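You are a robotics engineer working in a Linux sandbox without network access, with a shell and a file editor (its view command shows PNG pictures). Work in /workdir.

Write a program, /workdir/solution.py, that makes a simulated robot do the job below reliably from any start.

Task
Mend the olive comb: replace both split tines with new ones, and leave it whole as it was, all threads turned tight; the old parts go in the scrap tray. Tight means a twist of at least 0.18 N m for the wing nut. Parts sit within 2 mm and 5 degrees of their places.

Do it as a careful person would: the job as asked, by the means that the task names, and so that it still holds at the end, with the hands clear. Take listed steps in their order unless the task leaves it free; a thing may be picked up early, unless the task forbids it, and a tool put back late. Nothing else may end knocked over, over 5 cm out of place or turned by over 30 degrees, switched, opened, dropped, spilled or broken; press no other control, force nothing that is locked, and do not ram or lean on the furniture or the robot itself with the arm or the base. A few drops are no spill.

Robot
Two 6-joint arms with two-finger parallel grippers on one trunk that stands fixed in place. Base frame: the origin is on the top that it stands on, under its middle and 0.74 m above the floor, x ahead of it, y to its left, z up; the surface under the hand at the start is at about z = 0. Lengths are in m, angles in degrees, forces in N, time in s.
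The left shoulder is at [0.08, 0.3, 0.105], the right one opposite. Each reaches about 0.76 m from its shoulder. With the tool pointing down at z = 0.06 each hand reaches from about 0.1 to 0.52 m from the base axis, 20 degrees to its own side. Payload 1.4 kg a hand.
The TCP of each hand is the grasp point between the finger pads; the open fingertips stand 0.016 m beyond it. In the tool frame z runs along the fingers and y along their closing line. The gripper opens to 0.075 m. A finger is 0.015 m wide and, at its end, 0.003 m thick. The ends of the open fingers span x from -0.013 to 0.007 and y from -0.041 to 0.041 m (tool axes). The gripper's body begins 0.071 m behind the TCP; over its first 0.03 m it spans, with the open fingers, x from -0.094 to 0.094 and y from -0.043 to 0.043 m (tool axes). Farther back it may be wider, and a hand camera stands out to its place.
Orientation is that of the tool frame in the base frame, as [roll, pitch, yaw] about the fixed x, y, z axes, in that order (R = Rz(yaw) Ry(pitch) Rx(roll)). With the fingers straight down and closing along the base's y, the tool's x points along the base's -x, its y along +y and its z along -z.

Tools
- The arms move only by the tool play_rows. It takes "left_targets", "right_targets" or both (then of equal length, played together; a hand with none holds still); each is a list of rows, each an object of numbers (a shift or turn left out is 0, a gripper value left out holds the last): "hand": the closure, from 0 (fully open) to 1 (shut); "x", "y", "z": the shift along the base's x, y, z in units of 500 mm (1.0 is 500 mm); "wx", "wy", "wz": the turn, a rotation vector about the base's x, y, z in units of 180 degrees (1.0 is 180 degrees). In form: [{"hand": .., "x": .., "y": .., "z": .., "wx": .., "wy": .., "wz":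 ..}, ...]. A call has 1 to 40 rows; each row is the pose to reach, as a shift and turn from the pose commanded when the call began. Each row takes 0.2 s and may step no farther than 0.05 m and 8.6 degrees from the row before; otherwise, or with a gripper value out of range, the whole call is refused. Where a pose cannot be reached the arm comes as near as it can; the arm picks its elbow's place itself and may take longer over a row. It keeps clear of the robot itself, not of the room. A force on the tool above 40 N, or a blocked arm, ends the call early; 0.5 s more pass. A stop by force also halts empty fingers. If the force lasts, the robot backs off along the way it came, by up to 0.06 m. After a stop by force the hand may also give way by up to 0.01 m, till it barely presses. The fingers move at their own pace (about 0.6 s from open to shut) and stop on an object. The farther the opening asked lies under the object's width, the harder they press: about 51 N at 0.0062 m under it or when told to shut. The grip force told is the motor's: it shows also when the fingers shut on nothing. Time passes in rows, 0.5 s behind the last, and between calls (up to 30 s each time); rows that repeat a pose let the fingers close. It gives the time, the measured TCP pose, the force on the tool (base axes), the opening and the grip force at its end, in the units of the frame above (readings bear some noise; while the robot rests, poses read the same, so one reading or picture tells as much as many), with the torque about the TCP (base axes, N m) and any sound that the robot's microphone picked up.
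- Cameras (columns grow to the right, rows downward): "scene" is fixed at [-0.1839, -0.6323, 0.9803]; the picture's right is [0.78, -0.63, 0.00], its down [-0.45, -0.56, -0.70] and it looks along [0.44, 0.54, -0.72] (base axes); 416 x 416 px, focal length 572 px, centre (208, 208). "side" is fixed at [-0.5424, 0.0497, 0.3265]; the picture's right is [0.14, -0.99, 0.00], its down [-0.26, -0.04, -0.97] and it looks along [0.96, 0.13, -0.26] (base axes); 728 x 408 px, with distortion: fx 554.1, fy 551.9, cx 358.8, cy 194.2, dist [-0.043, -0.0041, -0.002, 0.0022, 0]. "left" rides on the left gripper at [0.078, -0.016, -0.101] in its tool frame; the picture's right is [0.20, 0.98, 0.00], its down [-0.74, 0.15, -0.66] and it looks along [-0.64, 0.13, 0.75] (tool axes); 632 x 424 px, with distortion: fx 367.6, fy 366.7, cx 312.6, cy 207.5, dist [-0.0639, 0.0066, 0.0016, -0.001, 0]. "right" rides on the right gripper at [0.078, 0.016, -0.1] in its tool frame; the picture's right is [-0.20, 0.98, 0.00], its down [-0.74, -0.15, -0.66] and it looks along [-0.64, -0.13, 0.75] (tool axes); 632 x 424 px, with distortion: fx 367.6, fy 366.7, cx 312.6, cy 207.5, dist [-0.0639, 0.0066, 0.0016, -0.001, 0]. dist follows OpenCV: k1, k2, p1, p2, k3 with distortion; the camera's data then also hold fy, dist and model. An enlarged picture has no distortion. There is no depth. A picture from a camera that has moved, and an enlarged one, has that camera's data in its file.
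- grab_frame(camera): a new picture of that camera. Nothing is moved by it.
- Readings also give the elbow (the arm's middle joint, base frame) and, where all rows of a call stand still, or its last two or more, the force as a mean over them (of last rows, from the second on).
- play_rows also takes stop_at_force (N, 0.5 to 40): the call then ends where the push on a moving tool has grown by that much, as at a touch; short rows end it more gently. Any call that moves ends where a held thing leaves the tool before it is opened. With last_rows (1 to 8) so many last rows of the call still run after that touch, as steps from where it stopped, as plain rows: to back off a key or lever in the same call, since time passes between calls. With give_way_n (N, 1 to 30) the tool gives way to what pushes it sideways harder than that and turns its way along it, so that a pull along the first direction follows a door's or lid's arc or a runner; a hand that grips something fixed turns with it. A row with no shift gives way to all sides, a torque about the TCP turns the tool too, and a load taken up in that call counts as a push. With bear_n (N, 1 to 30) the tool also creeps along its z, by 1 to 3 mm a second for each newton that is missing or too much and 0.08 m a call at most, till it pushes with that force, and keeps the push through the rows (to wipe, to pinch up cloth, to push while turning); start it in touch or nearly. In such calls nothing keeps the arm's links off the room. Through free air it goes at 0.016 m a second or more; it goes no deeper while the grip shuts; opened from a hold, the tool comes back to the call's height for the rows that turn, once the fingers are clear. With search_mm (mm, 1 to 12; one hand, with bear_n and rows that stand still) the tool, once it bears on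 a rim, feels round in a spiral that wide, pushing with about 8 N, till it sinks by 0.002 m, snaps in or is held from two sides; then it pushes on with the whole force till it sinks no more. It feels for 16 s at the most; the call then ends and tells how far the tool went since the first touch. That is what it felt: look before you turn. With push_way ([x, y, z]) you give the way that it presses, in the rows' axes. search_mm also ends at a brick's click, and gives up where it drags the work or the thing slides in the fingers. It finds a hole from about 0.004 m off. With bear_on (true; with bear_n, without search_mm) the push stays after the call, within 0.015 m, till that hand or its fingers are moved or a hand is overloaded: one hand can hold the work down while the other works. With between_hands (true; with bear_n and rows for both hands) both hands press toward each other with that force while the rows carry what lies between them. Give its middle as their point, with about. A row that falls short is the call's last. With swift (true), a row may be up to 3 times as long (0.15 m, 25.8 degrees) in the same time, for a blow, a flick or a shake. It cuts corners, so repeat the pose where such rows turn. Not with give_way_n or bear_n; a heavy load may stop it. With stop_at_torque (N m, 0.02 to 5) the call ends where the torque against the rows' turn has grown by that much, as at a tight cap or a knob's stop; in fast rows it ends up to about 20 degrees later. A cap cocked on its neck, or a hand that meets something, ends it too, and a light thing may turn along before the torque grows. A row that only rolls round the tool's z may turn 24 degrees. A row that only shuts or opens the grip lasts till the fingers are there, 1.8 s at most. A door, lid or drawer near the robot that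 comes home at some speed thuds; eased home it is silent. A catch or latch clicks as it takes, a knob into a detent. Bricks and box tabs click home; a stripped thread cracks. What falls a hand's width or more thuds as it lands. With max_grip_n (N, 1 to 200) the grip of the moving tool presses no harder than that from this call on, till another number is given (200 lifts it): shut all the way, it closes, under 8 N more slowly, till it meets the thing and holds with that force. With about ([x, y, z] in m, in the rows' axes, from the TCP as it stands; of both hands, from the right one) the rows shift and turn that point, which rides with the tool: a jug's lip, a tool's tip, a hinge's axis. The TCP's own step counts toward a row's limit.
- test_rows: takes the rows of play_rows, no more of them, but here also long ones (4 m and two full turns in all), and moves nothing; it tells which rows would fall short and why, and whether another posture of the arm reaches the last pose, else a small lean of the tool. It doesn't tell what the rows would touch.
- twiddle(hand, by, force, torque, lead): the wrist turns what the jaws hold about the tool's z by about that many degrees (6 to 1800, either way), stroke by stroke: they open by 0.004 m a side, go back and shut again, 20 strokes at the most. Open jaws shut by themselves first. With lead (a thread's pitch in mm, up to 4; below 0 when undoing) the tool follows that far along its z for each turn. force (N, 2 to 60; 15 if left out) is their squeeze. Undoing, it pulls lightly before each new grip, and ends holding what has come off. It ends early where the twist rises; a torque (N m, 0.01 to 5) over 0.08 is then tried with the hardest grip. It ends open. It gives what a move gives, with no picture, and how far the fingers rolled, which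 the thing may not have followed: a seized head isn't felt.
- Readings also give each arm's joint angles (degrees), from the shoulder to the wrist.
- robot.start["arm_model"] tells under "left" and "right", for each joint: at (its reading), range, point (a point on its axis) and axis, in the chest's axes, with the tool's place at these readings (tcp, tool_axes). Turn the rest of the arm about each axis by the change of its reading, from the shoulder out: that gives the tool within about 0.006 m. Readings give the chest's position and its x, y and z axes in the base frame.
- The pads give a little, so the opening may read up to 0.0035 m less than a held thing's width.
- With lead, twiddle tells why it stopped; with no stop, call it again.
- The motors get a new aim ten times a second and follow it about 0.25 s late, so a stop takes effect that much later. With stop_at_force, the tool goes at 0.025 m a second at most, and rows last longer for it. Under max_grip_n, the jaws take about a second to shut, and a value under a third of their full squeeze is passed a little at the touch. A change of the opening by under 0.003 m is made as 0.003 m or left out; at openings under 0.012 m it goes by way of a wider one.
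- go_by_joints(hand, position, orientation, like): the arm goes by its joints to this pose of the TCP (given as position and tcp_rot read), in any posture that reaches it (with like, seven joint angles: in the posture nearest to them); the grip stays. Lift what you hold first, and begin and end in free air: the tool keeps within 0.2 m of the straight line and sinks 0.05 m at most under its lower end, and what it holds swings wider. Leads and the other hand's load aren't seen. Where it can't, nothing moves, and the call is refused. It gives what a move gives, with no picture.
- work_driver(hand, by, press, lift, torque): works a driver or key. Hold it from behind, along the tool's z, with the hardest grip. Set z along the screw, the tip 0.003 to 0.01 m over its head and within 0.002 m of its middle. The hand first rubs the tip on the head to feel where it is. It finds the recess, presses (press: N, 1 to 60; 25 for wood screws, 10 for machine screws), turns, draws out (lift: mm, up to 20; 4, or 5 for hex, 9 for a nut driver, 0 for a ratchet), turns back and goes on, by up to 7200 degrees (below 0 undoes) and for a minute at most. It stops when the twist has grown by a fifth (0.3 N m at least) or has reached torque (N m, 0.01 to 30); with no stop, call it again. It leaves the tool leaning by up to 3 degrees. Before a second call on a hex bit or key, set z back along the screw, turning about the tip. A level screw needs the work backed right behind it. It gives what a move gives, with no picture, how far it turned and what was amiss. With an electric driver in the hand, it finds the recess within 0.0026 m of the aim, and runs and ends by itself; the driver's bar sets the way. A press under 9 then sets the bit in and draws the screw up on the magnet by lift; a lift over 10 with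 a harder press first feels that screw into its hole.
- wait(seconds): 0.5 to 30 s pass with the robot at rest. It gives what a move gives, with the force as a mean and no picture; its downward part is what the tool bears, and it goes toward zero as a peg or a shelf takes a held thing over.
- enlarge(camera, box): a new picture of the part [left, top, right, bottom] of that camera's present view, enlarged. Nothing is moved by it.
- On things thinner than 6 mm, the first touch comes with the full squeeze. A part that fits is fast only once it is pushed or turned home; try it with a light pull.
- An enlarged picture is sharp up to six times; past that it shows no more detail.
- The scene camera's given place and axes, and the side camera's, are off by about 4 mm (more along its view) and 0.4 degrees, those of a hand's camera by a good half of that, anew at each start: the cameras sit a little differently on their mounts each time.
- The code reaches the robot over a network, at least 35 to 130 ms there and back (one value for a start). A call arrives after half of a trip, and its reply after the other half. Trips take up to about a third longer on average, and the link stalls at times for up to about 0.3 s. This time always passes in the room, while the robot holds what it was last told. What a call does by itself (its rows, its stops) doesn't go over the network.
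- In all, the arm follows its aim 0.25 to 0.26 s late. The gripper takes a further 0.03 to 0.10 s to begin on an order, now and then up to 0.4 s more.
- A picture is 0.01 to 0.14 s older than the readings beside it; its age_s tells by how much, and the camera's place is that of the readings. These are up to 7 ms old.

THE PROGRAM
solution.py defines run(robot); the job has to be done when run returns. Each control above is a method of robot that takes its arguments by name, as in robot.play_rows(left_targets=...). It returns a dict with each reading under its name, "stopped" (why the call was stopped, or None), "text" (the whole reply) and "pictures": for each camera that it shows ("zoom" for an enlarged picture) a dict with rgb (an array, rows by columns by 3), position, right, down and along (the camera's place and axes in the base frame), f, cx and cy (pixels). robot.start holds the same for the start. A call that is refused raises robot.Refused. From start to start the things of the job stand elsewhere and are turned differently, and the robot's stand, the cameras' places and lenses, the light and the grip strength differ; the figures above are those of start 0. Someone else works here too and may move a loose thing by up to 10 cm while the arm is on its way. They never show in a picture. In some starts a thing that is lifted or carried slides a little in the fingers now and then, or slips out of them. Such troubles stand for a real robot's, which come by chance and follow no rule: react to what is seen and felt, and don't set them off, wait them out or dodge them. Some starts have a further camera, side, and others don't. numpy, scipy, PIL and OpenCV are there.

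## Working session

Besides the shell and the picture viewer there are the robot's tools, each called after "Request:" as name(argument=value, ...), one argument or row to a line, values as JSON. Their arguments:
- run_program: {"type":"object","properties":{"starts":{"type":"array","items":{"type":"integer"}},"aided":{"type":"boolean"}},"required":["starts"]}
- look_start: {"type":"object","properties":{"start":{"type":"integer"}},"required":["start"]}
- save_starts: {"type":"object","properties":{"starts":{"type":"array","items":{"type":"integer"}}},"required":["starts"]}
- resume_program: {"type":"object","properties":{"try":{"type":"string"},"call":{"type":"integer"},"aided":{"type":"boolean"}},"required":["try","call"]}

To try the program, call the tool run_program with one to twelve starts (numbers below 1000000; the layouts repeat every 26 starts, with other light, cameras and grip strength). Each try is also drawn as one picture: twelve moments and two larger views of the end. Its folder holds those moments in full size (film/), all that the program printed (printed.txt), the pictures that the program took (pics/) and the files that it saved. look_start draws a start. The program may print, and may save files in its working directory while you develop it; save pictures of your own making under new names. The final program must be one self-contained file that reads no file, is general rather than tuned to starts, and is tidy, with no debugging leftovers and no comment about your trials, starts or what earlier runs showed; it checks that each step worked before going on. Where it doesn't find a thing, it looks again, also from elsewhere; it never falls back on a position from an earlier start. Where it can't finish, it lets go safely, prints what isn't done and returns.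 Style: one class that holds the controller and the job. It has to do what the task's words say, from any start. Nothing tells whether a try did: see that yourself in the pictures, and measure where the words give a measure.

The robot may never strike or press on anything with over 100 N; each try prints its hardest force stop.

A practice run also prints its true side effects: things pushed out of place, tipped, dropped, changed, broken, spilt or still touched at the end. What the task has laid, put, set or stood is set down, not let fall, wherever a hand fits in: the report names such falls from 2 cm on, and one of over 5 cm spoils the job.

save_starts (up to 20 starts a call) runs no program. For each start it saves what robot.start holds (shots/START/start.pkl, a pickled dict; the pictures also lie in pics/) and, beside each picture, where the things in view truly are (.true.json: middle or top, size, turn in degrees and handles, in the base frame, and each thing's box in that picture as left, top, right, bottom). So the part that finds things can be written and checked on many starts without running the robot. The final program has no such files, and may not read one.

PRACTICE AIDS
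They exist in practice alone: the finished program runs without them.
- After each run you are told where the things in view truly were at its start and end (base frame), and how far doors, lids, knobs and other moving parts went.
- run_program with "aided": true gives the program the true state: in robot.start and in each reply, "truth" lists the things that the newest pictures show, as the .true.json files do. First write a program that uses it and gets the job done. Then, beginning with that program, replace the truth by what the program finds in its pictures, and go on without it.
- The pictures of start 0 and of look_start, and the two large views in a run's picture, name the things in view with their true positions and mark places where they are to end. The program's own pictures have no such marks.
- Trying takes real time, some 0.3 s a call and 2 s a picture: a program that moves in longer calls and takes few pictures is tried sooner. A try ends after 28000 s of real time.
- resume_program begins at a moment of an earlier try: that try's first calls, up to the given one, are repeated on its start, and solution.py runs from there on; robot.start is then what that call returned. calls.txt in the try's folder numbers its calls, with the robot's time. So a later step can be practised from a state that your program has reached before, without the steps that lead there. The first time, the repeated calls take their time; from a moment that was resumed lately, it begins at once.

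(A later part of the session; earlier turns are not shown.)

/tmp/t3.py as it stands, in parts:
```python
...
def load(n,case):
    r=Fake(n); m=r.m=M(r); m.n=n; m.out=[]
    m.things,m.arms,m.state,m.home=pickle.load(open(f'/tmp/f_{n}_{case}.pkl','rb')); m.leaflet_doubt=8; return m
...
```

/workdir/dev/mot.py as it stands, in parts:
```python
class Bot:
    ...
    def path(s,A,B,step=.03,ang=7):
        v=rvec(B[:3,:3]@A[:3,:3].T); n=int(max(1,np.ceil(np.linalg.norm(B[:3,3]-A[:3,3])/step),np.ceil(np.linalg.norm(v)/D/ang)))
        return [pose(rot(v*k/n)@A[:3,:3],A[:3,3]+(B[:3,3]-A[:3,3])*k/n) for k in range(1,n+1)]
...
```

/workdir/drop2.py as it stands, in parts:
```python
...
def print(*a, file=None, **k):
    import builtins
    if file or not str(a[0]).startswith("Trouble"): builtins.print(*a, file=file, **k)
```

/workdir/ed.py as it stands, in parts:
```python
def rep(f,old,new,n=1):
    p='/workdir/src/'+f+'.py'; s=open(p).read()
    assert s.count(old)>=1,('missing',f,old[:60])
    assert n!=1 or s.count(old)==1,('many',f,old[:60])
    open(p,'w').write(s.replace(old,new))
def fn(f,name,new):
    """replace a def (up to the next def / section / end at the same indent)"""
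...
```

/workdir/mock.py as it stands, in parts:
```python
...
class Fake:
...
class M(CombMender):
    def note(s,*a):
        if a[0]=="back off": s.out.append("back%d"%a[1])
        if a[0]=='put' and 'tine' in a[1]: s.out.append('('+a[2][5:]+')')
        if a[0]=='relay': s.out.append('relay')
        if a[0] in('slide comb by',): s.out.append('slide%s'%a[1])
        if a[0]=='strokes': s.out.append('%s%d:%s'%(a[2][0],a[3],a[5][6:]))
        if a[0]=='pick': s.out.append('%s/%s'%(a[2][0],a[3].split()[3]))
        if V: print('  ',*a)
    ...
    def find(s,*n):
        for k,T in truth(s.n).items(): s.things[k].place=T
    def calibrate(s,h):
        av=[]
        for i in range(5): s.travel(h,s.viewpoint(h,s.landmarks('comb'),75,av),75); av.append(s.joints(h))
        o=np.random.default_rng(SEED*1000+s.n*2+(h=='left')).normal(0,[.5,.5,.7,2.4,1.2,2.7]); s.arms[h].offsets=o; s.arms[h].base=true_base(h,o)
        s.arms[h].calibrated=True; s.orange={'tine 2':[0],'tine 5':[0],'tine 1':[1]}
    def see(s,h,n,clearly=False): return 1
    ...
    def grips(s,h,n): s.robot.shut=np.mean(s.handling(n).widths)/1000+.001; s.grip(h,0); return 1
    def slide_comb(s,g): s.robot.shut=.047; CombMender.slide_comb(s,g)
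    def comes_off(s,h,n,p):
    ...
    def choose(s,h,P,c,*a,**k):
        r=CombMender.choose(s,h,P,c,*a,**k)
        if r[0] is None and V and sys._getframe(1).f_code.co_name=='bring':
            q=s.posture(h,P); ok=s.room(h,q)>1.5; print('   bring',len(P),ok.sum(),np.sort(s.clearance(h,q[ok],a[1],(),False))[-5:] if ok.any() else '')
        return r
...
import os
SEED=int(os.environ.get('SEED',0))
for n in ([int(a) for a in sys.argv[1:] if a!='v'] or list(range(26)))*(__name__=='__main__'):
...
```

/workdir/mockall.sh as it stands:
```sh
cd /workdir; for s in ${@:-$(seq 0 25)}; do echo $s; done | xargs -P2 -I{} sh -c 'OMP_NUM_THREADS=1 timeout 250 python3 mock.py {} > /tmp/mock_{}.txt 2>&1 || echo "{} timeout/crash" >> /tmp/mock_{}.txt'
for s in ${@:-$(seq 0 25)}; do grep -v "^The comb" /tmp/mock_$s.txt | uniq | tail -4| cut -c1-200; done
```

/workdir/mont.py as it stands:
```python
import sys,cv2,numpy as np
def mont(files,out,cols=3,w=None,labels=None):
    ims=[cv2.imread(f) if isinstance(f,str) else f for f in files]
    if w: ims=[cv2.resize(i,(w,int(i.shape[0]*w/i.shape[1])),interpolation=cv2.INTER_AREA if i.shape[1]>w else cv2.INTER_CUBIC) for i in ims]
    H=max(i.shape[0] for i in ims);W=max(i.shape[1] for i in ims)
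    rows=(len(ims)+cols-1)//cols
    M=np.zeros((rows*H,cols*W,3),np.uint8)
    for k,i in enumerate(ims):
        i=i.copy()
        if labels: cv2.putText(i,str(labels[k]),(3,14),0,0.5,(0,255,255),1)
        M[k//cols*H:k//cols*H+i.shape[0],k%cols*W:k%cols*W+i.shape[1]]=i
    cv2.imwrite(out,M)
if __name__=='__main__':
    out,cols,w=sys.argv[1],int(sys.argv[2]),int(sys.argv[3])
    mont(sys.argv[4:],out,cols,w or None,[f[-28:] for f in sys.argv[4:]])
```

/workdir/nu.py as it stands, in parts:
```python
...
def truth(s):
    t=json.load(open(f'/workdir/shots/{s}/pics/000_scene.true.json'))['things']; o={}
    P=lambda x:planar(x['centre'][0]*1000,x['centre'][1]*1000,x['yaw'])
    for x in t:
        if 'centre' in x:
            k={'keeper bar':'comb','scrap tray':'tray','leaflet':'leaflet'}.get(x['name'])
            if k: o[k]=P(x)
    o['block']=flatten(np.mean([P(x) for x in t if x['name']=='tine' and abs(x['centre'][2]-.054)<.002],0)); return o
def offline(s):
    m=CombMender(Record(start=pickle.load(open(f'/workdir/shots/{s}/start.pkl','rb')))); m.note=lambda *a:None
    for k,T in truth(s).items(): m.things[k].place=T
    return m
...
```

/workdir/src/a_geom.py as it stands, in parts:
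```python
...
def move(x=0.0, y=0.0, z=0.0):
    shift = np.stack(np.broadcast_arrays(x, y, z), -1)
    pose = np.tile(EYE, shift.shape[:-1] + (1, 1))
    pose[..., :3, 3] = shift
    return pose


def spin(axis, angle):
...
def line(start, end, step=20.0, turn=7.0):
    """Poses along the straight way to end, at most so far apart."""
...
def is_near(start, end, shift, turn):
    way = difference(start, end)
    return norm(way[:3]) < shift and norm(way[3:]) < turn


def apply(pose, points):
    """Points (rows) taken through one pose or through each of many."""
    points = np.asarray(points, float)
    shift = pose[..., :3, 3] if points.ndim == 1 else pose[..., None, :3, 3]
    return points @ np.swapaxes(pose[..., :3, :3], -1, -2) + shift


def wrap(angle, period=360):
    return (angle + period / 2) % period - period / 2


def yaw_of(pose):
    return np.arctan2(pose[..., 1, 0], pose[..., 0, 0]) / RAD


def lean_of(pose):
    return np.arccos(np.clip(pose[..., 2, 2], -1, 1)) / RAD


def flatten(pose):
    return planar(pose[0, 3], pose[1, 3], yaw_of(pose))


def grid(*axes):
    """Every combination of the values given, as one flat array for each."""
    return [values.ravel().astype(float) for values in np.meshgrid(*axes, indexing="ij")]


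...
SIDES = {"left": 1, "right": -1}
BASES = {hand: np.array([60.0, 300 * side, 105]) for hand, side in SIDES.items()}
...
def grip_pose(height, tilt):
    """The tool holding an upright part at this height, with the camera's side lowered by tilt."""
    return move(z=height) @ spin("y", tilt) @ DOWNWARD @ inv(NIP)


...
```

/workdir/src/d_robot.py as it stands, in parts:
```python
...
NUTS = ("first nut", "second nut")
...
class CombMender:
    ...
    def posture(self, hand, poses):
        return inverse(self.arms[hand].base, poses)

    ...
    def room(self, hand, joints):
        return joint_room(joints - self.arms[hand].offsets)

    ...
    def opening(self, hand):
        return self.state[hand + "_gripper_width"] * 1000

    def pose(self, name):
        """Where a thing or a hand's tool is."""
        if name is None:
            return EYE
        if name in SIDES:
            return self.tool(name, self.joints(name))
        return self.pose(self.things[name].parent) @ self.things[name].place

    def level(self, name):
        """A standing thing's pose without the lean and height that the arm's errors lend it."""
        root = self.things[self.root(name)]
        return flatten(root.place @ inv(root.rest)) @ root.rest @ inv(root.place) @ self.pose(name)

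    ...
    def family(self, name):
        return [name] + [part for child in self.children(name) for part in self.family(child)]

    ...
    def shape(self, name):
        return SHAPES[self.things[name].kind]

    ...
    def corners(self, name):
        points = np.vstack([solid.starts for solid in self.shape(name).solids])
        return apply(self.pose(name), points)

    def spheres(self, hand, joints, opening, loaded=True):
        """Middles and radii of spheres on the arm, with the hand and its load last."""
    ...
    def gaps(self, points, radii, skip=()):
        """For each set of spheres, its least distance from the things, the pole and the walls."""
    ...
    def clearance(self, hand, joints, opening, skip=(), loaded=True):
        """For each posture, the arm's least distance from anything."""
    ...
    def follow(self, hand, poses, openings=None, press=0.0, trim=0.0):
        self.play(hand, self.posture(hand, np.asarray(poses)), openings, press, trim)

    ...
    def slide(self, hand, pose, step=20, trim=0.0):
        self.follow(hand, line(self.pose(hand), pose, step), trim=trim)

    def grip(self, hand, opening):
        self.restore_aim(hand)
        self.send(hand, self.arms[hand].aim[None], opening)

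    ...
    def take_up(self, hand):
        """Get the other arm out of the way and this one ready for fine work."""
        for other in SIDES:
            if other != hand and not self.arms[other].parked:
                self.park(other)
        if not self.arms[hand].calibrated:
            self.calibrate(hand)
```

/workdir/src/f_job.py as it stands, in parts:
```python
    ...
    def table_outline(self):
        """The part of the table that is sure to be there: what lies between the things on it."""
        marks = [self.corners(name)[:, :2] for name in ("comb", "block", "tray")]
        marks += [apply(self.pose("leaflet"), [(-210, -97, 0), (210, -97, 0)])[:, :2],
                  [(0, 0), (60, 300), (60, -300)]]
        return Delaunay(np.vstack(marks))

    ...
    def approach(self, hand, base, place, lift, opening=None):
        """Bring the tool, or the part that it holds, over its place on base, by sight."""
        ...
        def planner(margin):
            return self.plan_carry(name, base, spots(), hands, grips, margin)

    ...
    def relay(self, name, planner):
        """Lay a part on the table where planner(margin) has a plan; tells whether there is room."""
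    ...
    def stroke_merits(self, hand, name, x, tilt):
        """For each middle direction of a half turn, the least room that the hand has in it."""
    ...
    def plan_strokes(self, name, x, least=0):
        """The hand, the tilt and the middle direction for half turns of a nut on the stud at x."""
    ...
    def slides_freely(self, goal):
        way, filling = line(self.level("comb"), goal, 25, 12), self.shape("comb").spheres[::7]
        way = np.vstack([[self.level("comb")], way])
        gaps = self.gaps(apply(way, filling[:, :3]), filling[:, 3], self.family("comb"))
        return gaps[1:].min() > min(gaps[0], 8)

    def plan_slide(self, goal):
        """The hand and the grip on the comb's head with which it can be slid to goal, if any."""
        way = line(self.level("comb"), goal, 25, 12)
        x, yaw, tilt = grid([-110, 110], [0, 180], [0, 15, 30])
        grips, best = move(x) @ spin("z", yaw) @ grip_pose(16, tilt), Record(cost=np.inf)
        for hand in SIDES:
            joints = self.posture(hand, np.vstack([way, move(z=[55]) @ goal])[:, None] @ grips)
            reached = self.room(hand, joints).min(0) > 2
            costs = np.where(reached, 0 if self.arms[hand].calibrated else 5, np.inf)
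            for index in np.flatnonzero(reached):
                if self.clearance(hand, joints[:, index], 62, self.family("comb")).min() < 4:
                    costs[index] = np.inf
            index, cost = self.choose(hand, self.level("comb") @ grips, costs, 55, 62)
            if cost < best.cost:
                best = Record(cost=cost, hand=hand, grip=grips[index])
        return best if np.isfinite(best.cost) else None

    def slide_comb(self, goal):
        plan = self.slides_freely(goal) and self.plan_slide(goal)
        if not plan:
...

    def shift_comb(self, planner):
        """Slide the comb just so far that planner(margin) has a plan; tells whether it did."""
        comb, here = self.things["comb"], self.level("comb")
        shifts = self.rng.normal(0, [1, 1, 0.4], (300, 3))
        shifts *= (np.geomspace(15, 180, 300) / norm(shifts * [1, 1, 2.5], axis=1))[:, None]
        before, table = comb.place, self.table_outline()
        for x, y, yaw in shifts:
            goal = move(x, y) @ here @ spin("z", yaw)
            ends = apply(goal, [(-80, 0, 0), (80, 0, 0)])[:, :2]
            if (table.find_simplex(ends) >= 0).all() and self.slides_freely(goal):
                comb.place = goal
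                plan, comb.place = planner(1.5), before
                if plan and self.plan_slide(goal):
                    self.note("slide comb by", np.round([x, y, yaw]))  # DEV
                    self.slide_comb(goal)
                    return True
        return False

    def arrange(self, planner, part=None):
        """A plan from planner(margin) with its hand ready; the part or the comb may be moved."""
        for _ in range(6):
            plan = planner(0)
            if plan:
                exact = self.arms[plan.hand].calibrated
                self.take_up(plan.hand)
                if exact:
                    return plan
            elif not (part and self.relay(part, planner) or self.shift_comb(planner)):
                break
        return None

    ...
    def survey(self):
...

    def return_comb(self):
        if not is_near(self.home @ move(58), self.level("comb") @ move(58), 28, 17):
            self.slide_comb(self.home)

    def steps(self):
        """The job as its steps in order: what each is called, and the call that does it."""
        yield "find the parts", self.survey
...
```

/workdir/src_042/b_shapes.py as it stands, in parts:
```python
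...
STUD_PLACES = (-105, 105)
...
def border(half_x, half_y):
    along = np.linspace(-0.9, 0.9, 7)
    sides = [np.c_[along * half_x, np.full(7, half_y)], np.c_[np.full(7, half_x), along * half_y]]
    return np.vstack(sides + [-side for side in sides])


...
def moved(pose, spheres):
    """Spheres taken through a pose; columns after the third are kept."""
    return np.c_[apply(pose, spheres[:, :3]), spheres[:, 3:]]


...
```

Request:
run_program(
  starts=[422,448,474,500,526,552],
)

```text
start 422: the program ran to its end; ended at 34 s after 27 calls; force stops 0; side effects: none; picture: runs/046_start422/film.png
truly, at the start (base frame, m): olive comb middle [0.403, -0.051, 0.026], turned -21.0 degrees; tine middle [0.293, -0.009, 0.058], turned -21.0 degrees; tine middle [0.135, -0.025, 0.054], turned 0.0 degrees; tine middle [0.338, -0.026, 0.058], turned -21.0 degrees; tine middle [0.36, -0.035, 0.058], turned -21.0 degrees; tine middle [0.185, -0.025, 0.054], turned 0.0 degrees; tine middle [0.405, -0.052, 0.058], turned -21.0 degrees; keeper bar middle [0.349, -0.03, 0.036], turned -21.0 degrees; wing nut middle [0.251, 0.008, 0.053], turned -21.0 degrees; wing nut middle [0.447, -0.068, 0.053], turned -21.0 degrees; split tine middle [0.316, -0.017, 0.058], turned -21.0 degrees; split tine middle [0.383, -0.043, 0.058], turned -21.0 degrees; scrap tray top [0.717, -0.124, 0.004], turned 1.0 degrees; leaflet middle [0.584, 0.258, 0.133], turned 2.0 degrees; scrap tray middle [0.717, -0.124, 0.014], turned 1.0 degrees
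truly, at the end (base frame, m): olive comb middle [0.403, -0.051, 0.026], turned -21.0 degrees; tine middle [0.293, -0.009, 0.058], turned -21.0 degrees; tine middle [0.135, -0.025, 0.054], turned 0.0 degrees; tine middle [0.338, -0.026, 0.058], turned -21.0 degrees; tine middle [0.36, -0.035, 0.058], turned -21.0 degrees; tine middle [0.185, -0.025, 0.054], turned 0.0 degrees; tine middle [0.405, -0.052, 0.058], turned -21.0 degrees; keeper bar middle [0.349, -0.03, 0.036], turned -21.0 degrees; wing nut middle [0.251, 0.008, 0.053], turned -21.0 degrees; wing nut middle [0.447, -0.068, 0.053], turned -21.0 degrees; split tine middle [0.316, -0.017, 0.058], turned -21.0 degrees; split tine middle [0.383, -0.043, 0.058], turned -21.0 degrees; scrap tray top [0.717, -0.124, 0.004], turned 1.0 degrees; leaflet middle [0.584, 0.258, 0.133], turned 2.0 degrees; scrap tray middle [0.717, -0.124, 0.014], turned 1.0 degrees
stopped for study

start 448: the program ran to its end; ended at 29 s after 27 calls; force stops 0; side effects: none; picture: runs/046_start448/film.png
truly, at the start (base frame, m): olive comb middle [0.403, -0.051, 0.026], turned -21.0 degrees; tine middle [0.293, -0.009, 0.058], turned -21.0 degrees; tine middle [0.135, -0.025, 0.054], turned 0.0 degrees; tine middle [0.338, -0.026, 0.058], turned -21.0 degrees; tine middle [0.36, -0.035, 0.058], turned -21.0 degrees; tine middle [0.185, -0.025, 0.054], turned 0.0 degrees; tine middle [0.405, -0.052, 0.058], turned -21.0 degrees; keeper bar middle [0.349, -0.03, 0.036], turned -21.0 degrees; wing nut middle [0.251, 0.008, 0.053], turned -21.0 degrees; wing nut middle [0.447, -0.068, 0.053], turned -21.0 degrees; split tine middle [0.316, -0.017, 0.058], turned -21.0 degrees; split tine middle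 [0.383, -0.043, 0.058], turned -21.0 degrees; scrap tray top [0.717, -0.124, 0.004], turned 1.0 degrees; leaflet middle [0.584, 0.258, 0.133], turned 2.0 degrees; scrap tray middle [0.717, -0.124, 0.014], turned 1.0 degrees
truly, at the end (base frame, m): olive comb middle [0.403, -0.051, 0.026], turned -21.0 degrees; tine middle [0.293, -0.009, 0.058], turned -21.0 degrees; tine middle [0.135, -0.025, 0.054], turned 0.0 degrees; tine middle [0.338, -0.026, 0.058], turned -21.0 degrees; tine middle [0.36, -0.035, 0.058], turned -21.0 degrees; tine middle [0.185, -0.025, 0.054], turned 0.0 degrees; tine middle [0.405, -0.052, 0.058], turned -21.0 degrees; keeper bar middle [0.349, -0.03, 0.036], turned -21.0 degrees; wing nut middle [0.251, 0.008, 0.053], turned -21.0 degrees; wing nut middle [0.447, -0.068, 0.053], turned -21.0 degrees; split tine middle [0.316, -0.017, 0.058], turned -21.0 degrees; split tine middle [0.383, -0.043, 0.058], turned -21.0 degrees; scrap tray top [0.717, -0.124, 0.004], turned 1.0 degrees; leaflet middle [0.584, 0.258, 0.133], turned 2.0 degrees; scrap tray middle [0.717, -0.124, 0.014], turned 1.0 degrees
stopped for study

start 474: the program ran to its end; ended at 27 s after 27 calls; force stops 0; side effects: none; picture: runs/046_start474/film.png
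truly, at the start (base frame, m): olive comb middle [0.403, -0.051, 0.026], turned -21.0 degrees; tine middle [0.293, -0.009, 0.058], turned -21.0 degrees; tine middle [0.135, -0.025, 0.054], turned 0.0 degrees; tine middle [0.338, -0.026, 0.058], turned -21.0 degrees; tine middle [0.36, -0.035, 0.058], turned -21.0 degrees; tine middle [0.185, -0.025, 0.054], turned 0.0 degrees; tine middle [0.405, -0.052, 0.058], turned -21.0 degrees; keeper bar middle [0.349, -0.03, 0.036], turned -21.0 degrees; wing nut middle [0.251, 0.008, 0.053], turned -21.0 degrees; wing nut middle [0.447, -0.068, 0.053], turned -21.0 degrees; split tine middle [0.316, -0.017, 0.058], turned -21.0 degrees; split tine middle [0.383, -0.043, 0.058], turned -21.0 degrees; scrap tray top [0.717, -0.124, 0.004], turned 1.0 degrees; leaflet middle [0.584, 0.258, 0.133], turned 2.0 degrees; scrap tray middle [0.717, -0.124, 0.014], turned 1.0 degrees
truly, at the end (base frame, m): olive comb middle [0.403, -0.051, 0.026], turned -21.0 degrees; tine middle [0.293, -0.009, 0.058], turned -21.0 degrees; tine middle [0.135, -0.025, 0.054], turned 0.0 degrees; tine middle [0.338, -0.026, 0.058], turned -21.0 degrees; tine middle [0.36, -0.035, 0.058], turned -21.0 degrees; tine middle [0.185, -0.025, 0.054], turned 0.0 degrees; tine middle [0.405, -0.052, 0.058], turned -21.0 degrees; keeper bar middle [0.349, -0.03, 0.036], turned -21.0 degrees; wing nut middle [0.251, 0.008, 0.053], turned -21.0 degrees; wing nut middle [0.447, -0.068, 0.053], turned -21.0 degrees; split tine middle [0.316, -0.017, 0.058], turned -21.0 degrees; split tine middle [0.383, -0.043, 0.058], turned -21.0 degrees; scrap tray top [0.717, -0.124, 0.004], turned 1.0 degrees; leaflet middle [0.584, 0.258, 0.133], turned 2.0 degrees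; scrap tray middle [0.717, -0.124, 0.014], turned 1.0 degrees
stopped for study

start 500: the program ran to its end; ended at 31 s after 27 calls; force stops 0; side effects: none; picture: runs/046_start500/film.png
truly, at the start (base frame, m): olive comb middle [0.403, -0.051, 0.026], turned -21.0 degrees; tine middle [0.293, -0.009, 0.058], turned -21.0 degrees; tine middle [0.135, -0.025, 0.054], turned 0.0 degrees; tine middle [0.338, -0.026, 0.058], turned -21.0 degrees; tine middle [0.36, -0.035, 0.058], turned -21.0 degrees; tine middle [0.185, -0.025, 0.054], turned 0.0 degrees; tine middle [0.405, -0.052, 0.058], turned -21.0 degrees; keeper bar middle [0.349, -0.03, 0.036], turned -21.0 degrees; wing nut middle [0.251, 0.008, 0.053], turned -21.0 degrees; wing nut middle [0.447, -0.068, 0.053], turned -21.0 degrees; split tine middle [0.316, -0.017, 0.058], turned -21.0 degrees; split tine middle [0.383, -0.043, 0.058], turned -21.0 degrees; scrap tray top [0.717, -0.124, 0.004], turned 1.0 degrees; leaflet middle [0.584, 0.258, 0.133], turned 2.0 degrees; scrap tray middle [0.717, -0.124, 0.014], turned 1.0 degrees
truly, at the end (base frame, m): olive comb middle [0.403, -0.051, 0.026], turned -21.0 degrees; tine middle [0.293, -0.009, 0.058], turned -21.0 degrees; tine middle [0.135, -0.025, 0.054], turned 0.0 degrees; tine middle [0.338, -0.026, 0.058], turned -21.0 degrees; tine middle [0.36, -0.035, 0.058], turned -21.0 degrees; tine middle [0.185, -0.025, 0.054], turned 0.0 degrees; tine middle [0.405, -0.052, 0.058], turned -21.0 degrees; keeper bar middle [0.349, -0.03, 0.036], turned -21.0 degrees; wing nut middle [0.251, 0.008, 0.053], turned -21.0 degrees; wing nut middle [0.447, -0.068, 0.053], turned -21.0 degrees; split tine middle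 [0.316, -0.017, 0.058], turned -21.0 degrees; split tine middle [0.383, -0.043, 0.058], turned -21.0 degrees; scrap tray top [0.717, -0.124, 0.004], turned 1.0 degrees; leaflet middle [0.584, 0.258, 0.133], turned 2.0 degrees; scrap tray middle [0.717, -0.124, 0.014], turned 1.0 degrees
stopped for study

start 526: the program ran to its end; ended at 30 s after 33 calls; force stops 0; side effects: none; picture: runs/046_start526/film.png
truly, at the start (base frame, m): olive comb middle [0.403, -0.051, 0.026], turned -21.0 degrees; tine middle [0.293, -0.009, 0.058], turned -21.0 degrees; tine middle [0.135, -0.025, 0.054], turned 0.0 degrees; tine middle [0.338, -0.026, 0.058], turned -21.0 degrees; tine middle [0.36, -0.035, 0.058], turned -21.0 degrees; tine middle [0.185, -0.025, 0.054], turned 0.0 degrees; tine middle [0.405, -0.052, 0.058], turned -21.0 degrees; keeper bar middle [0.349, -0.03, 0.036], turned -21.0 degrees; wing nut middle [0.251, 0.008, 0.053], turned -21.0 degrees; wing nut middle [0.447, -0.068, 0.053], turned -21.0 degrees; split tine middle [0.316, -0.017, 0.058], turned -21.0 degrees; split tine middle [0.383, -0.043, 0.058], turned -21.0 degrees; scrap tray top [0.717, -0.124, 0.004], turned 1.0 degrees; leaflet middle [0.584, 0.258, 0.133], turned 2.0 degrees; scrap tray middle [0.717, -0.124, 0.014], turned 1.0 degrees
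truly, at the end (base frame, m): olive comb middle [0.403, -0.051, 0.026], turned -21.0 degrees; tine middle [0.293, -0.009, 0.058], turned -21.0 degrees; tine middle [0.135, -0.025, 0.054], turned 0.0 degrees; tine middle [0.338, -0.026, 0.058], turned -21.0 degrees; tine middle [0.36, -0.035, 0.058], turned -21.0 degrees; tine middle [0.185, -0.025, 0.054], turned 0.0 degrees; tine middle [0.405, -0.052, 0.058], turned -21.0 degrees; keeper bar middle [0.349, -0.03, 0.036], turned -21.0 degrees; wing nut middle [0.251, 0.008, 0.053], turned -21.0 degrees; wing nut middle [0.447, -0.068, 0.053], turned -21.0 degrees; split tine middle [0.316, -0.017, 0.058], turned -21.0 degrees; split tine middle [0.383, -0.043, 0.058], turned -21.0 degrees; scrap tray top [0.717, -0.124, 0.004], turned 1.0 degrees; leaflet middle [0.584, 0.258, 0.133], turned 2.0 degrees; scrap tray middle [0.717, -0.124, 0.014], turned 1.0 degrees
stopped for study

start 552: the program ran to its end; ended at 31 s after 28 calls; force stops 0; side effects: none; picture: runs/046_start552/film.png
truly, at the start (base frame, m): olive comb middle [0.403, -0.051, 0.026], turned -21.0 degrees; tine middle [0.293, -0.009, 0.058], turned -21.0 degrees; tine middle [0.135, -0.025, 0.054], turned 0.0 degrees; tine middle [0.338, -0.026, 0.058], turned -21.0 degrees; tine middle [0.36, -0.035, 0.058], turned -21.0 degrees; tine middle [0.185, -0.025, 0.054], turned 0.0 degrees; tine middle [0.405, -0.052, 0.058], turned -21.0 degrees; keeper bar middle [0.349, -0.03, 0.036], turned -21.0 degrees; wing nut middle [0.251, 0.008, 0.053], turned -21.0 degrees; wing nut middle [0.447, -0.068, 0.053], turned -21.0 degrees; split tine middle [0.316, -0.017, 0.058], turned -21.0 degrees; split tine middle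 [0.383, -0.043, 0.058], turned -21.0 degrees; scrap tray top [0.717, -0.124, 0.004], turned 1.0 degrees; leaflet middle [0.584, 0.258, 0.133], turned 2.0 degrees; scrap tray middle [0.717, -0.124, 0.014], turned 1.0 degrees
truly, at the end (base frame, m): olive comb middle [0.403, -0.051, 0.026], turned -21.0 degrees; tine middle [0.293, -0.009, 0.058], turned -21.0 degrees; tine middle [0.135, -0.025, 0.054], turned 0.0 degrees; tine middle [0.338, -0.026, 0.058], turned -21.0 degrees; tine middle [0.36, -0.035, 0.058], turned -21.0 degrees; tine middle [0.185, -0.025, 0.054], turned 0.0 degrees; tine middle [0.405, -0.052, 0.058], turned -21.0 degrees; keeper bar middle [0.349, -0.03, 0.036], turned -21.0 degrees; wing nut middle [0.251, 0.008, 0.053], turned -21.0 degrees; wing nut middle [0.447, -0.068, 0.053], turned -21.0 degrees; split tine middle [0.316, -0.017, 0.058], turned -21.0 degrees; split tine middle [0.383, -0.043, 0.058], turned -21.0 degrees; scrap tray top [0.717, -0.124, 0.004], turned 1.0 degrees; leaflet middle [0.584, 0.258, 0.133], turned 2.0 degrees; scrap tray middle [0.717, -0.124, 0.014], turned 1.0 degrees
stopped for study
```

```bash
cd /workdir && grep -h "GROWN\|back off\|TROUBLE" runs/046_*/log.txt; grep -n "match\|spot\|GROWN" runs/046_start422/log.txt | head -14 | cut -c1-150; python3 - <<'E'
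import sys; sys.path.insert(0,'/workdir')
from nu import *
for s in (422,448,474,500,526,552):
    fs=sorted(glob.glob(f'runs/046_start{s}/k/0*.pkl'))
    for f in (fs[5],fs[-1]):
        k=pickle.load(open(f,'rb')); P=k['things']['leaflet'].place
        print(s,f[-8:],P[:2,3],round(float(yaw_of(P)),1),np.array(k['state']['left_position'])*1000,end=' | ')
    print()
E
```

```text
7 0 back off 5 16.081931656036886
9 6 GROWN left 24
7 0 back off 4 9.488656766885242
7 0 back off 4 11.793573046995903
7 0 back off 4 11.57982162732759
13 0 back off 5 17.263870959888465
8 0 back off 4 10.070806958512605
10 6 GROWN left 10
2:1 0 spot scene leaflet 0.73 [570. 245.   6.]
3:2 0 match scene leaflet q 0.70 n 243 [ 8.6  7.   0.1 -0.1 -0.1 -3.3] False
4:2 0 spot scene leaflet 0.49 [501. 240.   4.]
5:2 0 spot scene leaflet 0.41 [ 598.  239. -130.]
6:2 0 spot scene comb 0.52 [346. -40. -20.]
7:3 0 match scene comb q 0.70 n 572 [-1.5  0.7  0.   0.1 -0.  -0.5] False
8:3 0 spot scene comb 0.37 [346. -40. 160.]
9:3 0 spot scene comb 0.32 [301. -23. -21.]
10:3 0 spot scene block 0.70 [ 158.  -37. -180.]
11:4 0 match scene block q 0.80 n 433 [ 2.8 -2.5 -0.1  0.1 -0.   0.4] False
12:4 0 spot scene block 0.69 [159. -39.   1.]
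13:5 0 match scene block q 0.80 n 433 [-3.   3.9 -0.1 -0.1 -0.  -1. ] False
14:5 0 spot scene block 0.39 [163. -24. -36.]
15:5 0 spot scene tray 0.85 [ 709. -123.    4.]
422 0006.pkl [577.42 252.39] 2.5 [288.6 373.7 147. ] | 422 0027.pkl [577.42 252.39] 2.5 [275.4 176.2 175.5] | 
448 0006.pkl [580.15 254.11] 2.2 [289.  373.6 146.9] | 448 0027.pkl [580.15 254.11] 2.2 [291.9 215.8 174.5] | 
474 0006.pkl [589.22 265.44] 2.2 [289.  373.8 146.9] | 474 0027.pkl [589.22 265.44] 2.2 [292.8 215.2 174. ] | 
500 0006.pkl [585.98 262.87] 2.5 [289.  373.9 147. ] | 500 0027.pkl [585.98 262.87] 2.5 [292.4 214.5 174.3] | 
526 0006.pkl [579.37 252.02] 2.1 [289.  374.2 146.9] | 526 0033.pkl [579.37 252.02] 2.1 [293.4 215.  172.2] | 
552 0006.pkl [582.67 257.51] 1.6 [288.5 374.1 146.8] | 552 0028.pkl [582.67 257.51] 1.6 [293.6 214.3 172.9] | 
```

```bash
cd /workdir && rm -rf src_046 && cp -r src src_046 && python3 - <<'E'
s=open('mock.py').read()
s=s.replace("""        for k,T in truth(s.n).items(): s.things[k].place=T
""","""        g=np.random.default_rng(SEED*77+s.n); s.rng=g
        for k,T in truth(s.n).items():
            d=g.normal(0,[7,7,1] if k=='leaflet' else [12,12,5] if k=='comb' else [3,3,1])*(SEED>0); s.things[k].place=move(*d[:2])@T@spin('z',d[2])
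""")
s=s.replace("""        if a[0]=='relay':""","""        if a[0]=='GROWN': s.out.append('GROWN%s'%a[2])
        if a[0]=='relay':""")
open('mock.py','w').write(s)
E
for seed in 1 2 3; do SEED=$seed bash mockall.sh > /tmp/seed$seed.txt 2>&1; cat /tmp/mock_[0-9]*.txt | grep -i "TROUBLE\|FAIL\|crash\|LIMIT\|GROWN\|Not done" | cut -c1-260; echo seed $seed done; done
```

```text
Trouble: no room to turn the second nut
Trouble: no room to turn the second nut
Trouble: no room to turn the second nut
Trouble: no room to turn the second nut
6 back4 GROWN20 r18:3.3 TROUBLE:no room to turn the second nut TROUBLE:no room to turn the second nut TROUBLE:no room to turn the second nut TROUBLE:no room to turn the second nut FAILED take off the second nut
seed 1 done
Still running in the background as job /tmp/bash_jobs.1000/4f02a3600f3a (pid 9623).
```

```bash
cd /workdir && cat /tmp/bash_jobs.1000/4f02a3600f3a/stdout | tail -n +7; cat /tmp/bash_jobs.1000/4f02a3600f3a/rc; cat > t6.py <<'E'
import sys,os
os.environ['SEED']='1'; sys.argv=sys.argv[:1]
from mock import *
r=Fake(6); m=r.m=M(r); m.n=6; m.out=[]; m.nr=0; m.title=''
m.survey()
def show():
    print('comb',m.pose('comb')[:2,3],yaw_of(m.pose('comb')),'left',m.pose('left')[:3,3])
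    for name,x in zip(NUTS,STUD_PLACES):
        print(name,[[round(float(m.stroke_merits(h,name,x,t).max()),1) for t in (0,6,12,18,24,32)] for h in SIDES])
show(); t=time.time(); print(m.arrange(m.plan_work),m.out,time.time()-t); show()
print(m.plan_slide(move(-20,0)@m.level('comb')), m.slides_freely(move(-20,0)@m.level('comb')))
here=m.level('comb'); tb=m.table_outline()
for dy in range(60,-121,-20):
    row=''
    for dx in range(-100,41,20):
        g=move(dx,dy)@here; m.things['comb'].place=here
        a=(tb.find_simplex(apply(g,[(-80,0,0),(80,0,0)])[:,:2])>=0).all(); b=m.slides_freely(g)
        m.things['comb'].place=g; c=[m.plan_strokes(n,x,2) is not None for n,x in zip(NUTS,STUD_PLACES)]
        row+=' '+'-T'[int(a)]+'-F'[int(b)]+'-1'[c[0]]+'-2'[c[1]]
    print(dy,row)
E
OMP_NUM_THREADS=1 timeout 500 python3 t6.py
```

```text
seed 2 done
comb [331.4  -35.04] -21.202843752721805 left [293.39 215.06 174.92]
first nut [[-5.3, -3.4, -1.8, 1.8, -0.9, -3.0], [-5.2, -3.1, -1.8, 3.3, -1.0, -7.8]]
second nut [[-15.7, -15.7, -16.1, -17.4, -19.0, -21.6], [-20.5, -0.6, -2.5, -4.8, -7.6, -12.4]]
None ['back4', 'GROWN20'] 97.35326290130615
comb [331.4  -35.04] -21.202843752721805 left [293.39 215.06 174.92]
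first nut [[-5.3, -3.4, -1.8, 1.8, -0.9, -3.0], [-5.2, -3.1, -1.8, 3.3, -1.0, -7.8]]
second nut [[-15.7, -15.7, -16.1, -17.4, -19.0, -21.6], [-20.5, -0.6, -2.5, -4.8, -7.6, -12.4]]
None False
60  T--2 T--2 T-12 T-1- T--- TF1- TF1- TF1-
40  T--2 T--2 T--- T-1- T-1- TF1- TF1- TF1-
20  T--2 T--2 T--2 T-1- T-1- TF1- TF1- TF1-
0  T--2 T--2 T--2 T--- T--- T-1- TF1- TF1-
-20  T--2 T--2 T--2 T--- T--- T-1- TF1- TF1-
-40  T--2 T--2 T--2 T--2 T--2 T-1- TF1- TF1-
-60  T--2 T--2 T--2 T--2 T-12 T-12 TF1- TF1-
-80  T--2 T--2 T-12 T-12 T-12 T-12 TF1- TF1-
-100  T--2 T--2 T-12 T--2 T-12 T-12 TF12 TF1-
-120  T--2 T-12 T--2 T--2 T--2 T-12 TF12 TF1-cat: /tmp/bash_jobs.1000/4f02a3600f3a/rc: No such file or directory
```

```bash
cd /workdir && tail -n +8 /tmp/bash_jobs.1000/4f02a3600f3a/stdout; python3 - <<'E'
from nu import *
for s in range(26):
    m=offline(s); m.leaflet_doubt=0; o=[]
    for name in ('comb','tray','block'):
        sp=moved(m.pose(name),m.shape(name).spheres) if name=='comb' else np.c_[m.corners(name),np.zeros(len(m.corners(name)))]
        o.append(float(m.gaps(sp[None,:,:3],sp[:,3]+0,m.family(name))[0]))
    nuts=np.array([m.pose(n)[:2,3] for n in NUTS]); d=[norm(nuts-BASES[h][:2],axis=1).round() for h in SIDES]
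    print(s,np.round(o),*d,'tray',[int(norm(m.pose('tray')[:2,3]-BASES[h][:2])) for h in SIDES],'rel',int(wrap(yaw_of(m.pose('comb'))-yaw_of(m.pose('leaflet')))),end=' |\n' if s%2 else ' | ')
E
```

```text
Trouble: no way to slide the comb
Trouble: no way to slide the comb
Trouble: no way to slide the comb
Trouble: no way to slide the comb
6 back4 slide[ 13. -39.  -2.] r18:3.4 r6:2.5 r/3 r/4 (48) T324@64 r/4 (56) T292@60 r/1 r/1 r/3 r18:3.4 r/0 r18:3.4 r6:2.5 r/0 r6:2.5 r18:3.4 TROUBLE:no way to slide the comb TROUBLE:no way to slide the comb TROUBLE:no way to slide the comb TROUBLE:no way to sl
seed 3 done
0 [30. 29. 30.] [410. 255.] [777. 581.] tray [414, 224] rel 10 | 1 [30. 30. 30.] [288. 319.] [541. 336.] tray [702, 196] rel -34 |
2 [30. 30. 30.] [393. 497.] [588. 432.] tray [816, 245] rel 2 | 3 [30. 30. 30.] [430. 291.] [634. 460.] tray [415, 209] rel -29 |
4 [19. 30. 19.] [309. 436.] [541. 369.] tray [744, 302] rel 9 | 5 [30. 30. 30.] [351. 199.] [599. 468.] tray [476, 267] rel -34 |
6 [17. 30. 17.] [349. 534.] [362. 451.] tray [781, 680] rel -23 | 7 [30. 30. 30.] [269. 184.] [726. 520.] tray [364, 292] rel -27 |
8 [30. 30. 30.] [464. 333.] [661. 472.] tray [463, 207] rel -13 | 9 [30. 30. 30.] [423. 255.] [664. 507.] tray [462, 219] rel -27 |
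10 [30. 30. 30.] [481. 297.] [755. 583.] tray [372, 273] rel -22 | 11 [30. 30. 30.] [196. 394.] [480. 323.] tray [716, 272] rel 17 |
12 [11. 30. 11.] [482. 287.] [778. 615.] tray [420, 315] rel -30 | 13 [30. 16. 30.] [347. 282.] [762. 553.] tray [257, 360] rel 10 |
14 [30. 30. 30.] [284. 480.] [486. 588.] tray [811, 706] rel -4 | 15 [30. 30. 30.] [415. 559.] [226. 331.] tray [567, 603] rel -22 |
16 [30. 30. 30.] [395. 533.] [259. 378.] tray [836, 436] rel 33 | 17 [28. 30. 30.] [411. 216.] [680. 552.] tray [510, 181] rel -33 |
18 [30. 30. 30.] [184. 252.] [732. 587.] tray [392, 240] rel 75 | 19 [30. 30. 30.] [202. 411.] [426. 320.] tray [698, 236] rel 24 |
20 [14. 30. 14.] [272. 423.] [515. 344.] tray [734, 201] rel 6 | 21 [30. 30. 30.] [228. 211.] [770. 580.] tray [361, 330] rel 17 |
22 [30. 30. 30.] [392. 213.] [593. 484.] tray [441, 211] rel -36 | 23 [30. 30. 30.] [202. 399.] [421. 375.] tray [724, 250] rel 55 |
24 [30. 30. 30.] [250. 254.] [698. 492.] tray [459, 216] rel 21 | 25 [30. 30. 30.] [434. 236.] [721. 583.] tray [408, 232] rel -31 |
```

```bash
cd /workdir && sed -n '/def slides_freely/,/def arrange/p' src/f_job.py | grep -n "DEV"; sed -n '/^def line(/,/^$/p;/^def is_near/,/^$/p;/^def grip_pose/,/^$/p' src/*.py; python3 - <<'E'
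from ed import *
fn('f_job','slides_freely','''
    def slide_way(self, goal):
        """Poses through which the comb slides freely to goal, straight or round a bend, if any."""
        here, filling = self.level("comb"), self.shape("comb").spheres[::7]
        halfway = flatten(here + (goal - here) / 2)
        for x, y in ((0, 0), (20, 0), (0, 25), (0, -25), (45, 0)):
            bend = halfway @ move(x, y)
            way = np.vstack([[here], line(here, bend, 8, 3), line(bend, goal, 8, 3)])
            gaps = self.gaps(apply(way, filling[:, :3]), filling[:, 3], self.family("comb"))
            if gaps.min() > min(gaps[0] - 1, 8):
                return way
            if gaps[-1] == gaps.min():
                break
        return None
''')
fn('f_job','plan_slide','''
    def plan_slide(self, goal):
        """The way, the hand and the grip on the comb's head for sliding it to goal, if any."""
        way = self.slide_way(goal)
        x, yaw, tilt = grid([-110, 110], [0, 180], [0, 15, 30, 45])
        grips, best = move(x) @ spin("z", yaw) @ grip_pose(16, tilt), Record(cost=np.inf)
        for hand in SIDES if way is not None else ():
            poses = np.vstack([way[::3], move(z=[0, 55]) @ goal])
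            joints = self.posture(hand, poses[:, None] @ grips)
            reached = self.room(hand, joints).min(0) > 2
            costs = np.where(reached, tilt / 15 + 5 * (not self.arms[hand].calibrated), np.inf)
            for index in np.flatnonzero(reached):
                if self.clearance(hand, joints[:, index], 62, self.family("comb")).min() < 4:
                    costs[index] = np.inf
            index, cost = self.choose(hand, way[0] @ grips, costs, 55, 62)
            if cost < best.cost:
                best = Record(cost=cost, way=way, hand=hand, grip=grips[index])
        return best if np.isfinite(best.cost) else None
''')
fn('f_job','slide_comb','''
    def slide_comb(self, plan):
        hand = plan.hand
        self.note("slide comb by", np.r_[plan.way[-1][:2, 3] - plan.way[0][:2, 3], wrap(yaw_of(plan.way[-1]) - yaw_of(plan.way[0]))].round(), hand, plan.grip[0, 3].round(), lean_of(plan.grip).round())  # DEV
        self.take_up(hand)
        self.slide(hand, self.approach(hand, "comb", plan.grip, 55, 62))
        self.grip(hand, 0)
        if not 44 < self.opening(hand) < 51:
            raise RuntimeError("the fingers did not close rightly on the comb")
        way = self.slide_way(plan.way[-1])
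        if way is None:
            raise RuntimeError("the comb's way is not free")
        way = way @ inv(self.level("comb")) @ self.pose("comb")
        self.follow(hand, move(z=1) @ way @ plan.grip)
        self.things["comb"].place = way[-1]
        self.grip(hand, 62)
        self.slide(hand, move(z=55) @ self.pose(hand))
        self.see(hand, "comb")
''')
fn('f_job','shift_comb','''
    def shift_comb(self, about, sizes, planner=None):
        """Slide the comb to a place as little off about as can be; tells whether it did.

        Places are tried that lie so many mm off it; planner(margin) has to have a plan there.
        """
        comb, shifts = self.things["comb"], self.rng.normal(0, [1, 1, 0.4], (len(sizes), 3))
        shifts *= (sizes / norm(shifts * [1, 1, 2.5], axis=1))[:, None]
        before, table = comb.place, self.table_outline()
        for x, y, yaw in shifts:
            goal = move(x, y) @ about @ spin("z", yaw)
            ends = apply(goal, [(-80, 0, 0), (80, 0, 0)])[:, :2]
            if (table.find_simplex(ends) >= 0).all() and self.slide_way(goal) is not None:
                comb.place = goal
                suits, comb.place = not planner or planner(1.5), before
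                plan = suits and self.plan_slide(goal)
                if plan:
                    self.slide_comb(plan)
                    return True
        return False
''')
rep('f_job','''            elif not (part and self.relay(part, planner) or self.shift_comb(planner)):
                break''','''            elif not (part and self.relay(part, planner)
                      or self.shift_comb(self.level("comb"), np.geomspace(15, 180, 300), planner)):
                break''')
fn('f_job','return_comb','''
    def return_comb(self):
        near = is_near(self.home @ move(58), self.level("comb") @ move(58), 28, 17)
        if not near and not self.shift_comb(self.home, np.linspace(0, 32, 150)):
            raise RuntimeError("no way to slide the comb back")
''')
rep('f_job','''        marks += [apply(self.pose("leaflet"), [(-210, -97, 0), (210, -97, 0)])[:, :2],
''','''        marks += [apply(self.pose("leaflet"), [(-210, -97, 0), (210, -97, 0)])[:, :2],
                  apply(self.home @ inv(self.level("comb")), self.corners("comb"))[:, :2],
''')
s=open('mock.py').read()
s=s.replace("""    def calibrate(s,h):""","""        while NOVEL:
            for k,T in truth(s.n).items():
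                d=g.normal(0,[7,7,1] if k=='leaflet' else [30,30,15] if k=='comb' else [30,30,25] if k=='tray' else [3,3,1]); s.things[k].place=move(*d[:2])@T@spin('z',d[2])
            ok=True; s.leaflet_doubt=0
            for name in ('comb','tray'):
                sp=moved(s.pose(name),s.shape(name).spheres) if name=='comb' else np.c_[apply(s.pose(name),np.c_[border(64,79),np.full(len(border(64,79)),15)]),np.full(len(border(64,79)),5)]
                ok&=s.gaps(sp[None,:,:3],sp[:,3],s.family(name))[0]>10 and s.gaps(sp[None,:,:3],sp[:,3],s.family(name)+s.family('block'))[0]>20
            s.leaflet_doubt=20
            D=lambda n:min(norm(s.pose(n)[:2,3]-BASES[h][:2]) for h in SIDES)
            if ok and all(180<D(n)<490 for n in NUTS) and 180<D('tray')<715: break
    def calibrate(s,h):""")
s=s.replace("SEED=int(","NOVEL=int(os.environ.get('NOVEL',0))\nSEED=int(")
s=s.replace("s.out.append('slide%s'%a[1])","s.out.append('slide%s%s%d/%d'%(a[1],a[2][0],a[3],a[4]))")
open('mock.py','w').write(s)
E
(SEED=1 OMP_NUM_THREADS=1 timeout 560 python3 mock.py 6 | tail -1 | cut -c1-400) & SEED=3 OMP_NUM_THREADS=1 timeout 560 python3 mock.py 6 14| grep -v "^The" | cut -c1-400; wait
```

```text
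54:                    self.note("slide comb by", np.round([x, y, yaw]))  # DEV
def line(start, end, step=20.0, turn=7.0):
    """Poses along the straight way to end, at most so far apart."""
    way = difference(start, end)
    parts = from_vector(eased(max(norm(way[:3]) / step, norm(way[3:]) / turn))[:, None] * way)
    parts[:, :3, :3] = parts[:, :3, :3] @ start[:3, :3]
    parts[:, :3, 3] += start[:3, 3]
    return parts

def is_near(start, end, shift, turn):
    way = difference(start, end)
    return norm(way[:3]) < shift and norm(way[3:]) < turn

def grip_pose(height, tilt):
    """The tool holding an upright part at this height, with the camera's side lowered by tilt."""
    return move(z=height) @ spin("y", tilt) @ DOWNWARD @ inv(NIP)

6 back4 GROWN20 r18:3.3 TROUBLE:no room to turn the second nut TROUBLE:no room to turn the second nut TROUBLE:no room to turn the second nut TROUBLE:no room to turn the second nut FAILED take off the second nut
6 back4 r18:3.2 r6:0.3 r/3 r/4 (54) T398@61 r/0 (70) T372@65 r/1 r/1 r/3 r18:3.2 r/0 r18:3.2 r6:0.3 r/0 r6:0.3 r18:3.2 sim 605 cpu 128
14 Pr[ 223 -437] back2 slide[-15.   7.   6.]l-112/165 l18:3.2 l6:3.6 l/3 r/2 (38) T359@60 r/0 (36) T359@57 l/1 l/1 l/3 l18:3.2 l/0 l18:3.2 l6:3.6 l/0 l6:3.6 l18:3.2 sim 640 cpu 34
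```

```bash
cd /workdir && cat > t6.py <<'E'
import sys,os
os.environ['SEED']='1'; sys.argv=sys.argv[:1]
from mock import *
r=Fake(6); m=r.m=M(r); m.n=6; m.out=[]; m.nr=0; m.title=''
m.survey()
here=m.level('comb'); tb=m.table_outline()
print(m.shape('comb').boxes)
for h in SIDES:
  for x,z in ((-110,16),(110,16),(170,14),(210,14)):
    for yaw in (0,180):
        o=[]
        for t in (-30,-15,0,15,30,45):
            q=m.posture(h,move(z=[0,55])@here@move(x)@spin('z',yaw)@grip_pose(z,t)); o.append('%3d/%3d'%(m.room(h,q).min(),m.clearance(h,q,62,['comb']*(x>120)).min()))
        print(h,x,yaw,*o)
for dy in range(60,-121,-20):
    row=''
    for dx in range(-100,41,20):
        g=move(dx,dy)@here; m.things['comb'].place=here
        a=m.plan_slide(g) is not None; b=m.slide_way(g) is not None
        m.things['comb'].place=g; c=[m.plan_strokes(n,x,2) is not None for n,x in zip(NUTS,STUD_PLACES)]
        row+=' '+'-P'[int(a)]+'-F'[int(b)]+'-1'[c[0]]+'-2'[c[1]]
    print(dy,row)
E
OMP_NUM_THREADS=1 timeout 500 python3 t6.py; grep -n '"body"' -A12 src/b_shapes.py | head -50
```

```text
[[   0.     0.    13.   122.    24.    13.     0. ]
 [ 174.     0.    13.    52.     0.     0.    12.5]
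 [-105.     0.    36.     0.     0.    11.     4. ]
 [ 105.     0.    36.     0.     0.    11.     4. ]]
left -110 0  -9/ -7 -13/ -7 -18/ -5 -25/ -7 -32/-10 -40/-24
left -110 180 -15/-39   1/-24  17/-10  31/  0  46/ -8  37/ -7
left 110 0 -35/-39 -35/-24 -37/-10 -39/ -9 -43/-12 -48/-13
left 110 180 -30/-16 -20/-12 -14/-11 -14/ -7  30/-10  57/-24
left 170 0 -39/-28 -38/-10 -39/-10 -42/-14 -45/-21 -49/-22
left 170 180 -29/-18 -19/-21 -14/-15 -14/-26 -14/-13  37/-25
left 210 0 -40/-14 -40/  1 -41/ -5 -43/-20 -46/-28 -50/-26
left 210 180 -29/-22 -18/-26 -14/-22 -14/-18 -14/-19  16/-25
right -110 0  19/ -7  18/ -7  15/ -5  10/ -7   2/-10  -8/-25
right -110 180   2/-39   9/-24  14/-10  17/  0  17/ -8  15/ -7
right 110 0  -2/-39  -5/-24  -9/-10 -15/  5 -38/  6 -48/-12
right 110 180 -34/-12 -26/  2  -6/  6  14/ -7  30/-10  46/-25
right 170 0 -11/-28 -12/-10 -15/ 12 -28/ 11 -38/ -1 -48/ -5
right 170 180 -33/ -5 -25/  0 -16/  9   5/ -8  28/-13  49/-25
right 210 0 -15/-14 -16/  2 -19/ 13 -27/  5 -38/ -5 -48/-10
right 210 180 -33/ -7 -24/ -6 -15/  2 -15/ 11  25/ -7  49/-25
60  ---2 -F-2 -F12 -F1- -F-- -F1- -F1- -F1-
40  ---2 ---2 ---- -F1- -F1- -F1- -F1- -F1-
20  ---2 ---2 ---2 --1- -F1- -F1- -F1- -F1-
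0  ---2 ---2 ---2 ---- ---- -F1- -F1- -F1-
-20  ---2 ---2 ---2 ---- ---- -F1- -F1- -F1-
-40  ---2 ---2 ---2 ---2 ---2 -F1- -F1- -F1-
-60  ---2 ---2 ---2 ---2 --12 -F12 -F1- -F1-
-80  ---2 ---2 --12 --12 -F12 -F12 -F1- -F1-
-100  ---2 -F-2 -F12 -F-2 -F12 -F12 -F12 -F1-
-120  ---2 -F12 -F-2 -F-2 -F-2 -F12 -F12 -F1-
137:        "body": (body, [(0, 0, 13, 122, 24, 13, 0), (174, 0, 13, 52, 0, 0, 12.5)]
138-                 + [(x, 0, 36, 0, 0, 11, 4) for x in STUD_PLACES],
139-                 np.vstack([patch(122, 24, 16, WOOD, 0.6, move(z=18)),
140-                            patch(50, 8, 16, WOOD, 1, move(187, 0, 15))])),
141-        "bar": (bar, [(0, 0, 6, 120, 17, 6, 0)], patch(120, 17, 12, GREEN, 2, move(z=11))),
142-        "tine": (lathe(tine, ORANGE), tine_boxes, patch(34, 2, 11, ORANGE, 0.4, upright)),
143-        "split": (lathe(tine, WHITE), tine_boxes, patch(34, 2, 11, WHITE, 0.2, upright)),
144-        "nut": (nut, [(0, 0, 6, 3, 3, 0.5, 5.5), (0, 0, 15, 17.5, 0, 4.5, 2.4)],
145-                patch(15, 3, 13, BRASS, 0.2, move(z=12))),
146-        "block": ([cuboid(50, 22, 0, 22, BROWN), *holes(4.3, 22, SPARE_PLACES)],
147-                  [(0, 0, 11, 50, 22, 11, 0)], patch(50, 22, 16, BROWN, 0.6, move(z=18))),
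148-        "tray": ([cuboid(64.5, 79.5, 27, 28, STEEL)], rim + [(0, 0, 2, 64, 79, 2, 0)],
149-                 probes(border(63, 78), np.vstack([border(30, 45), border(92, 107)]),
```

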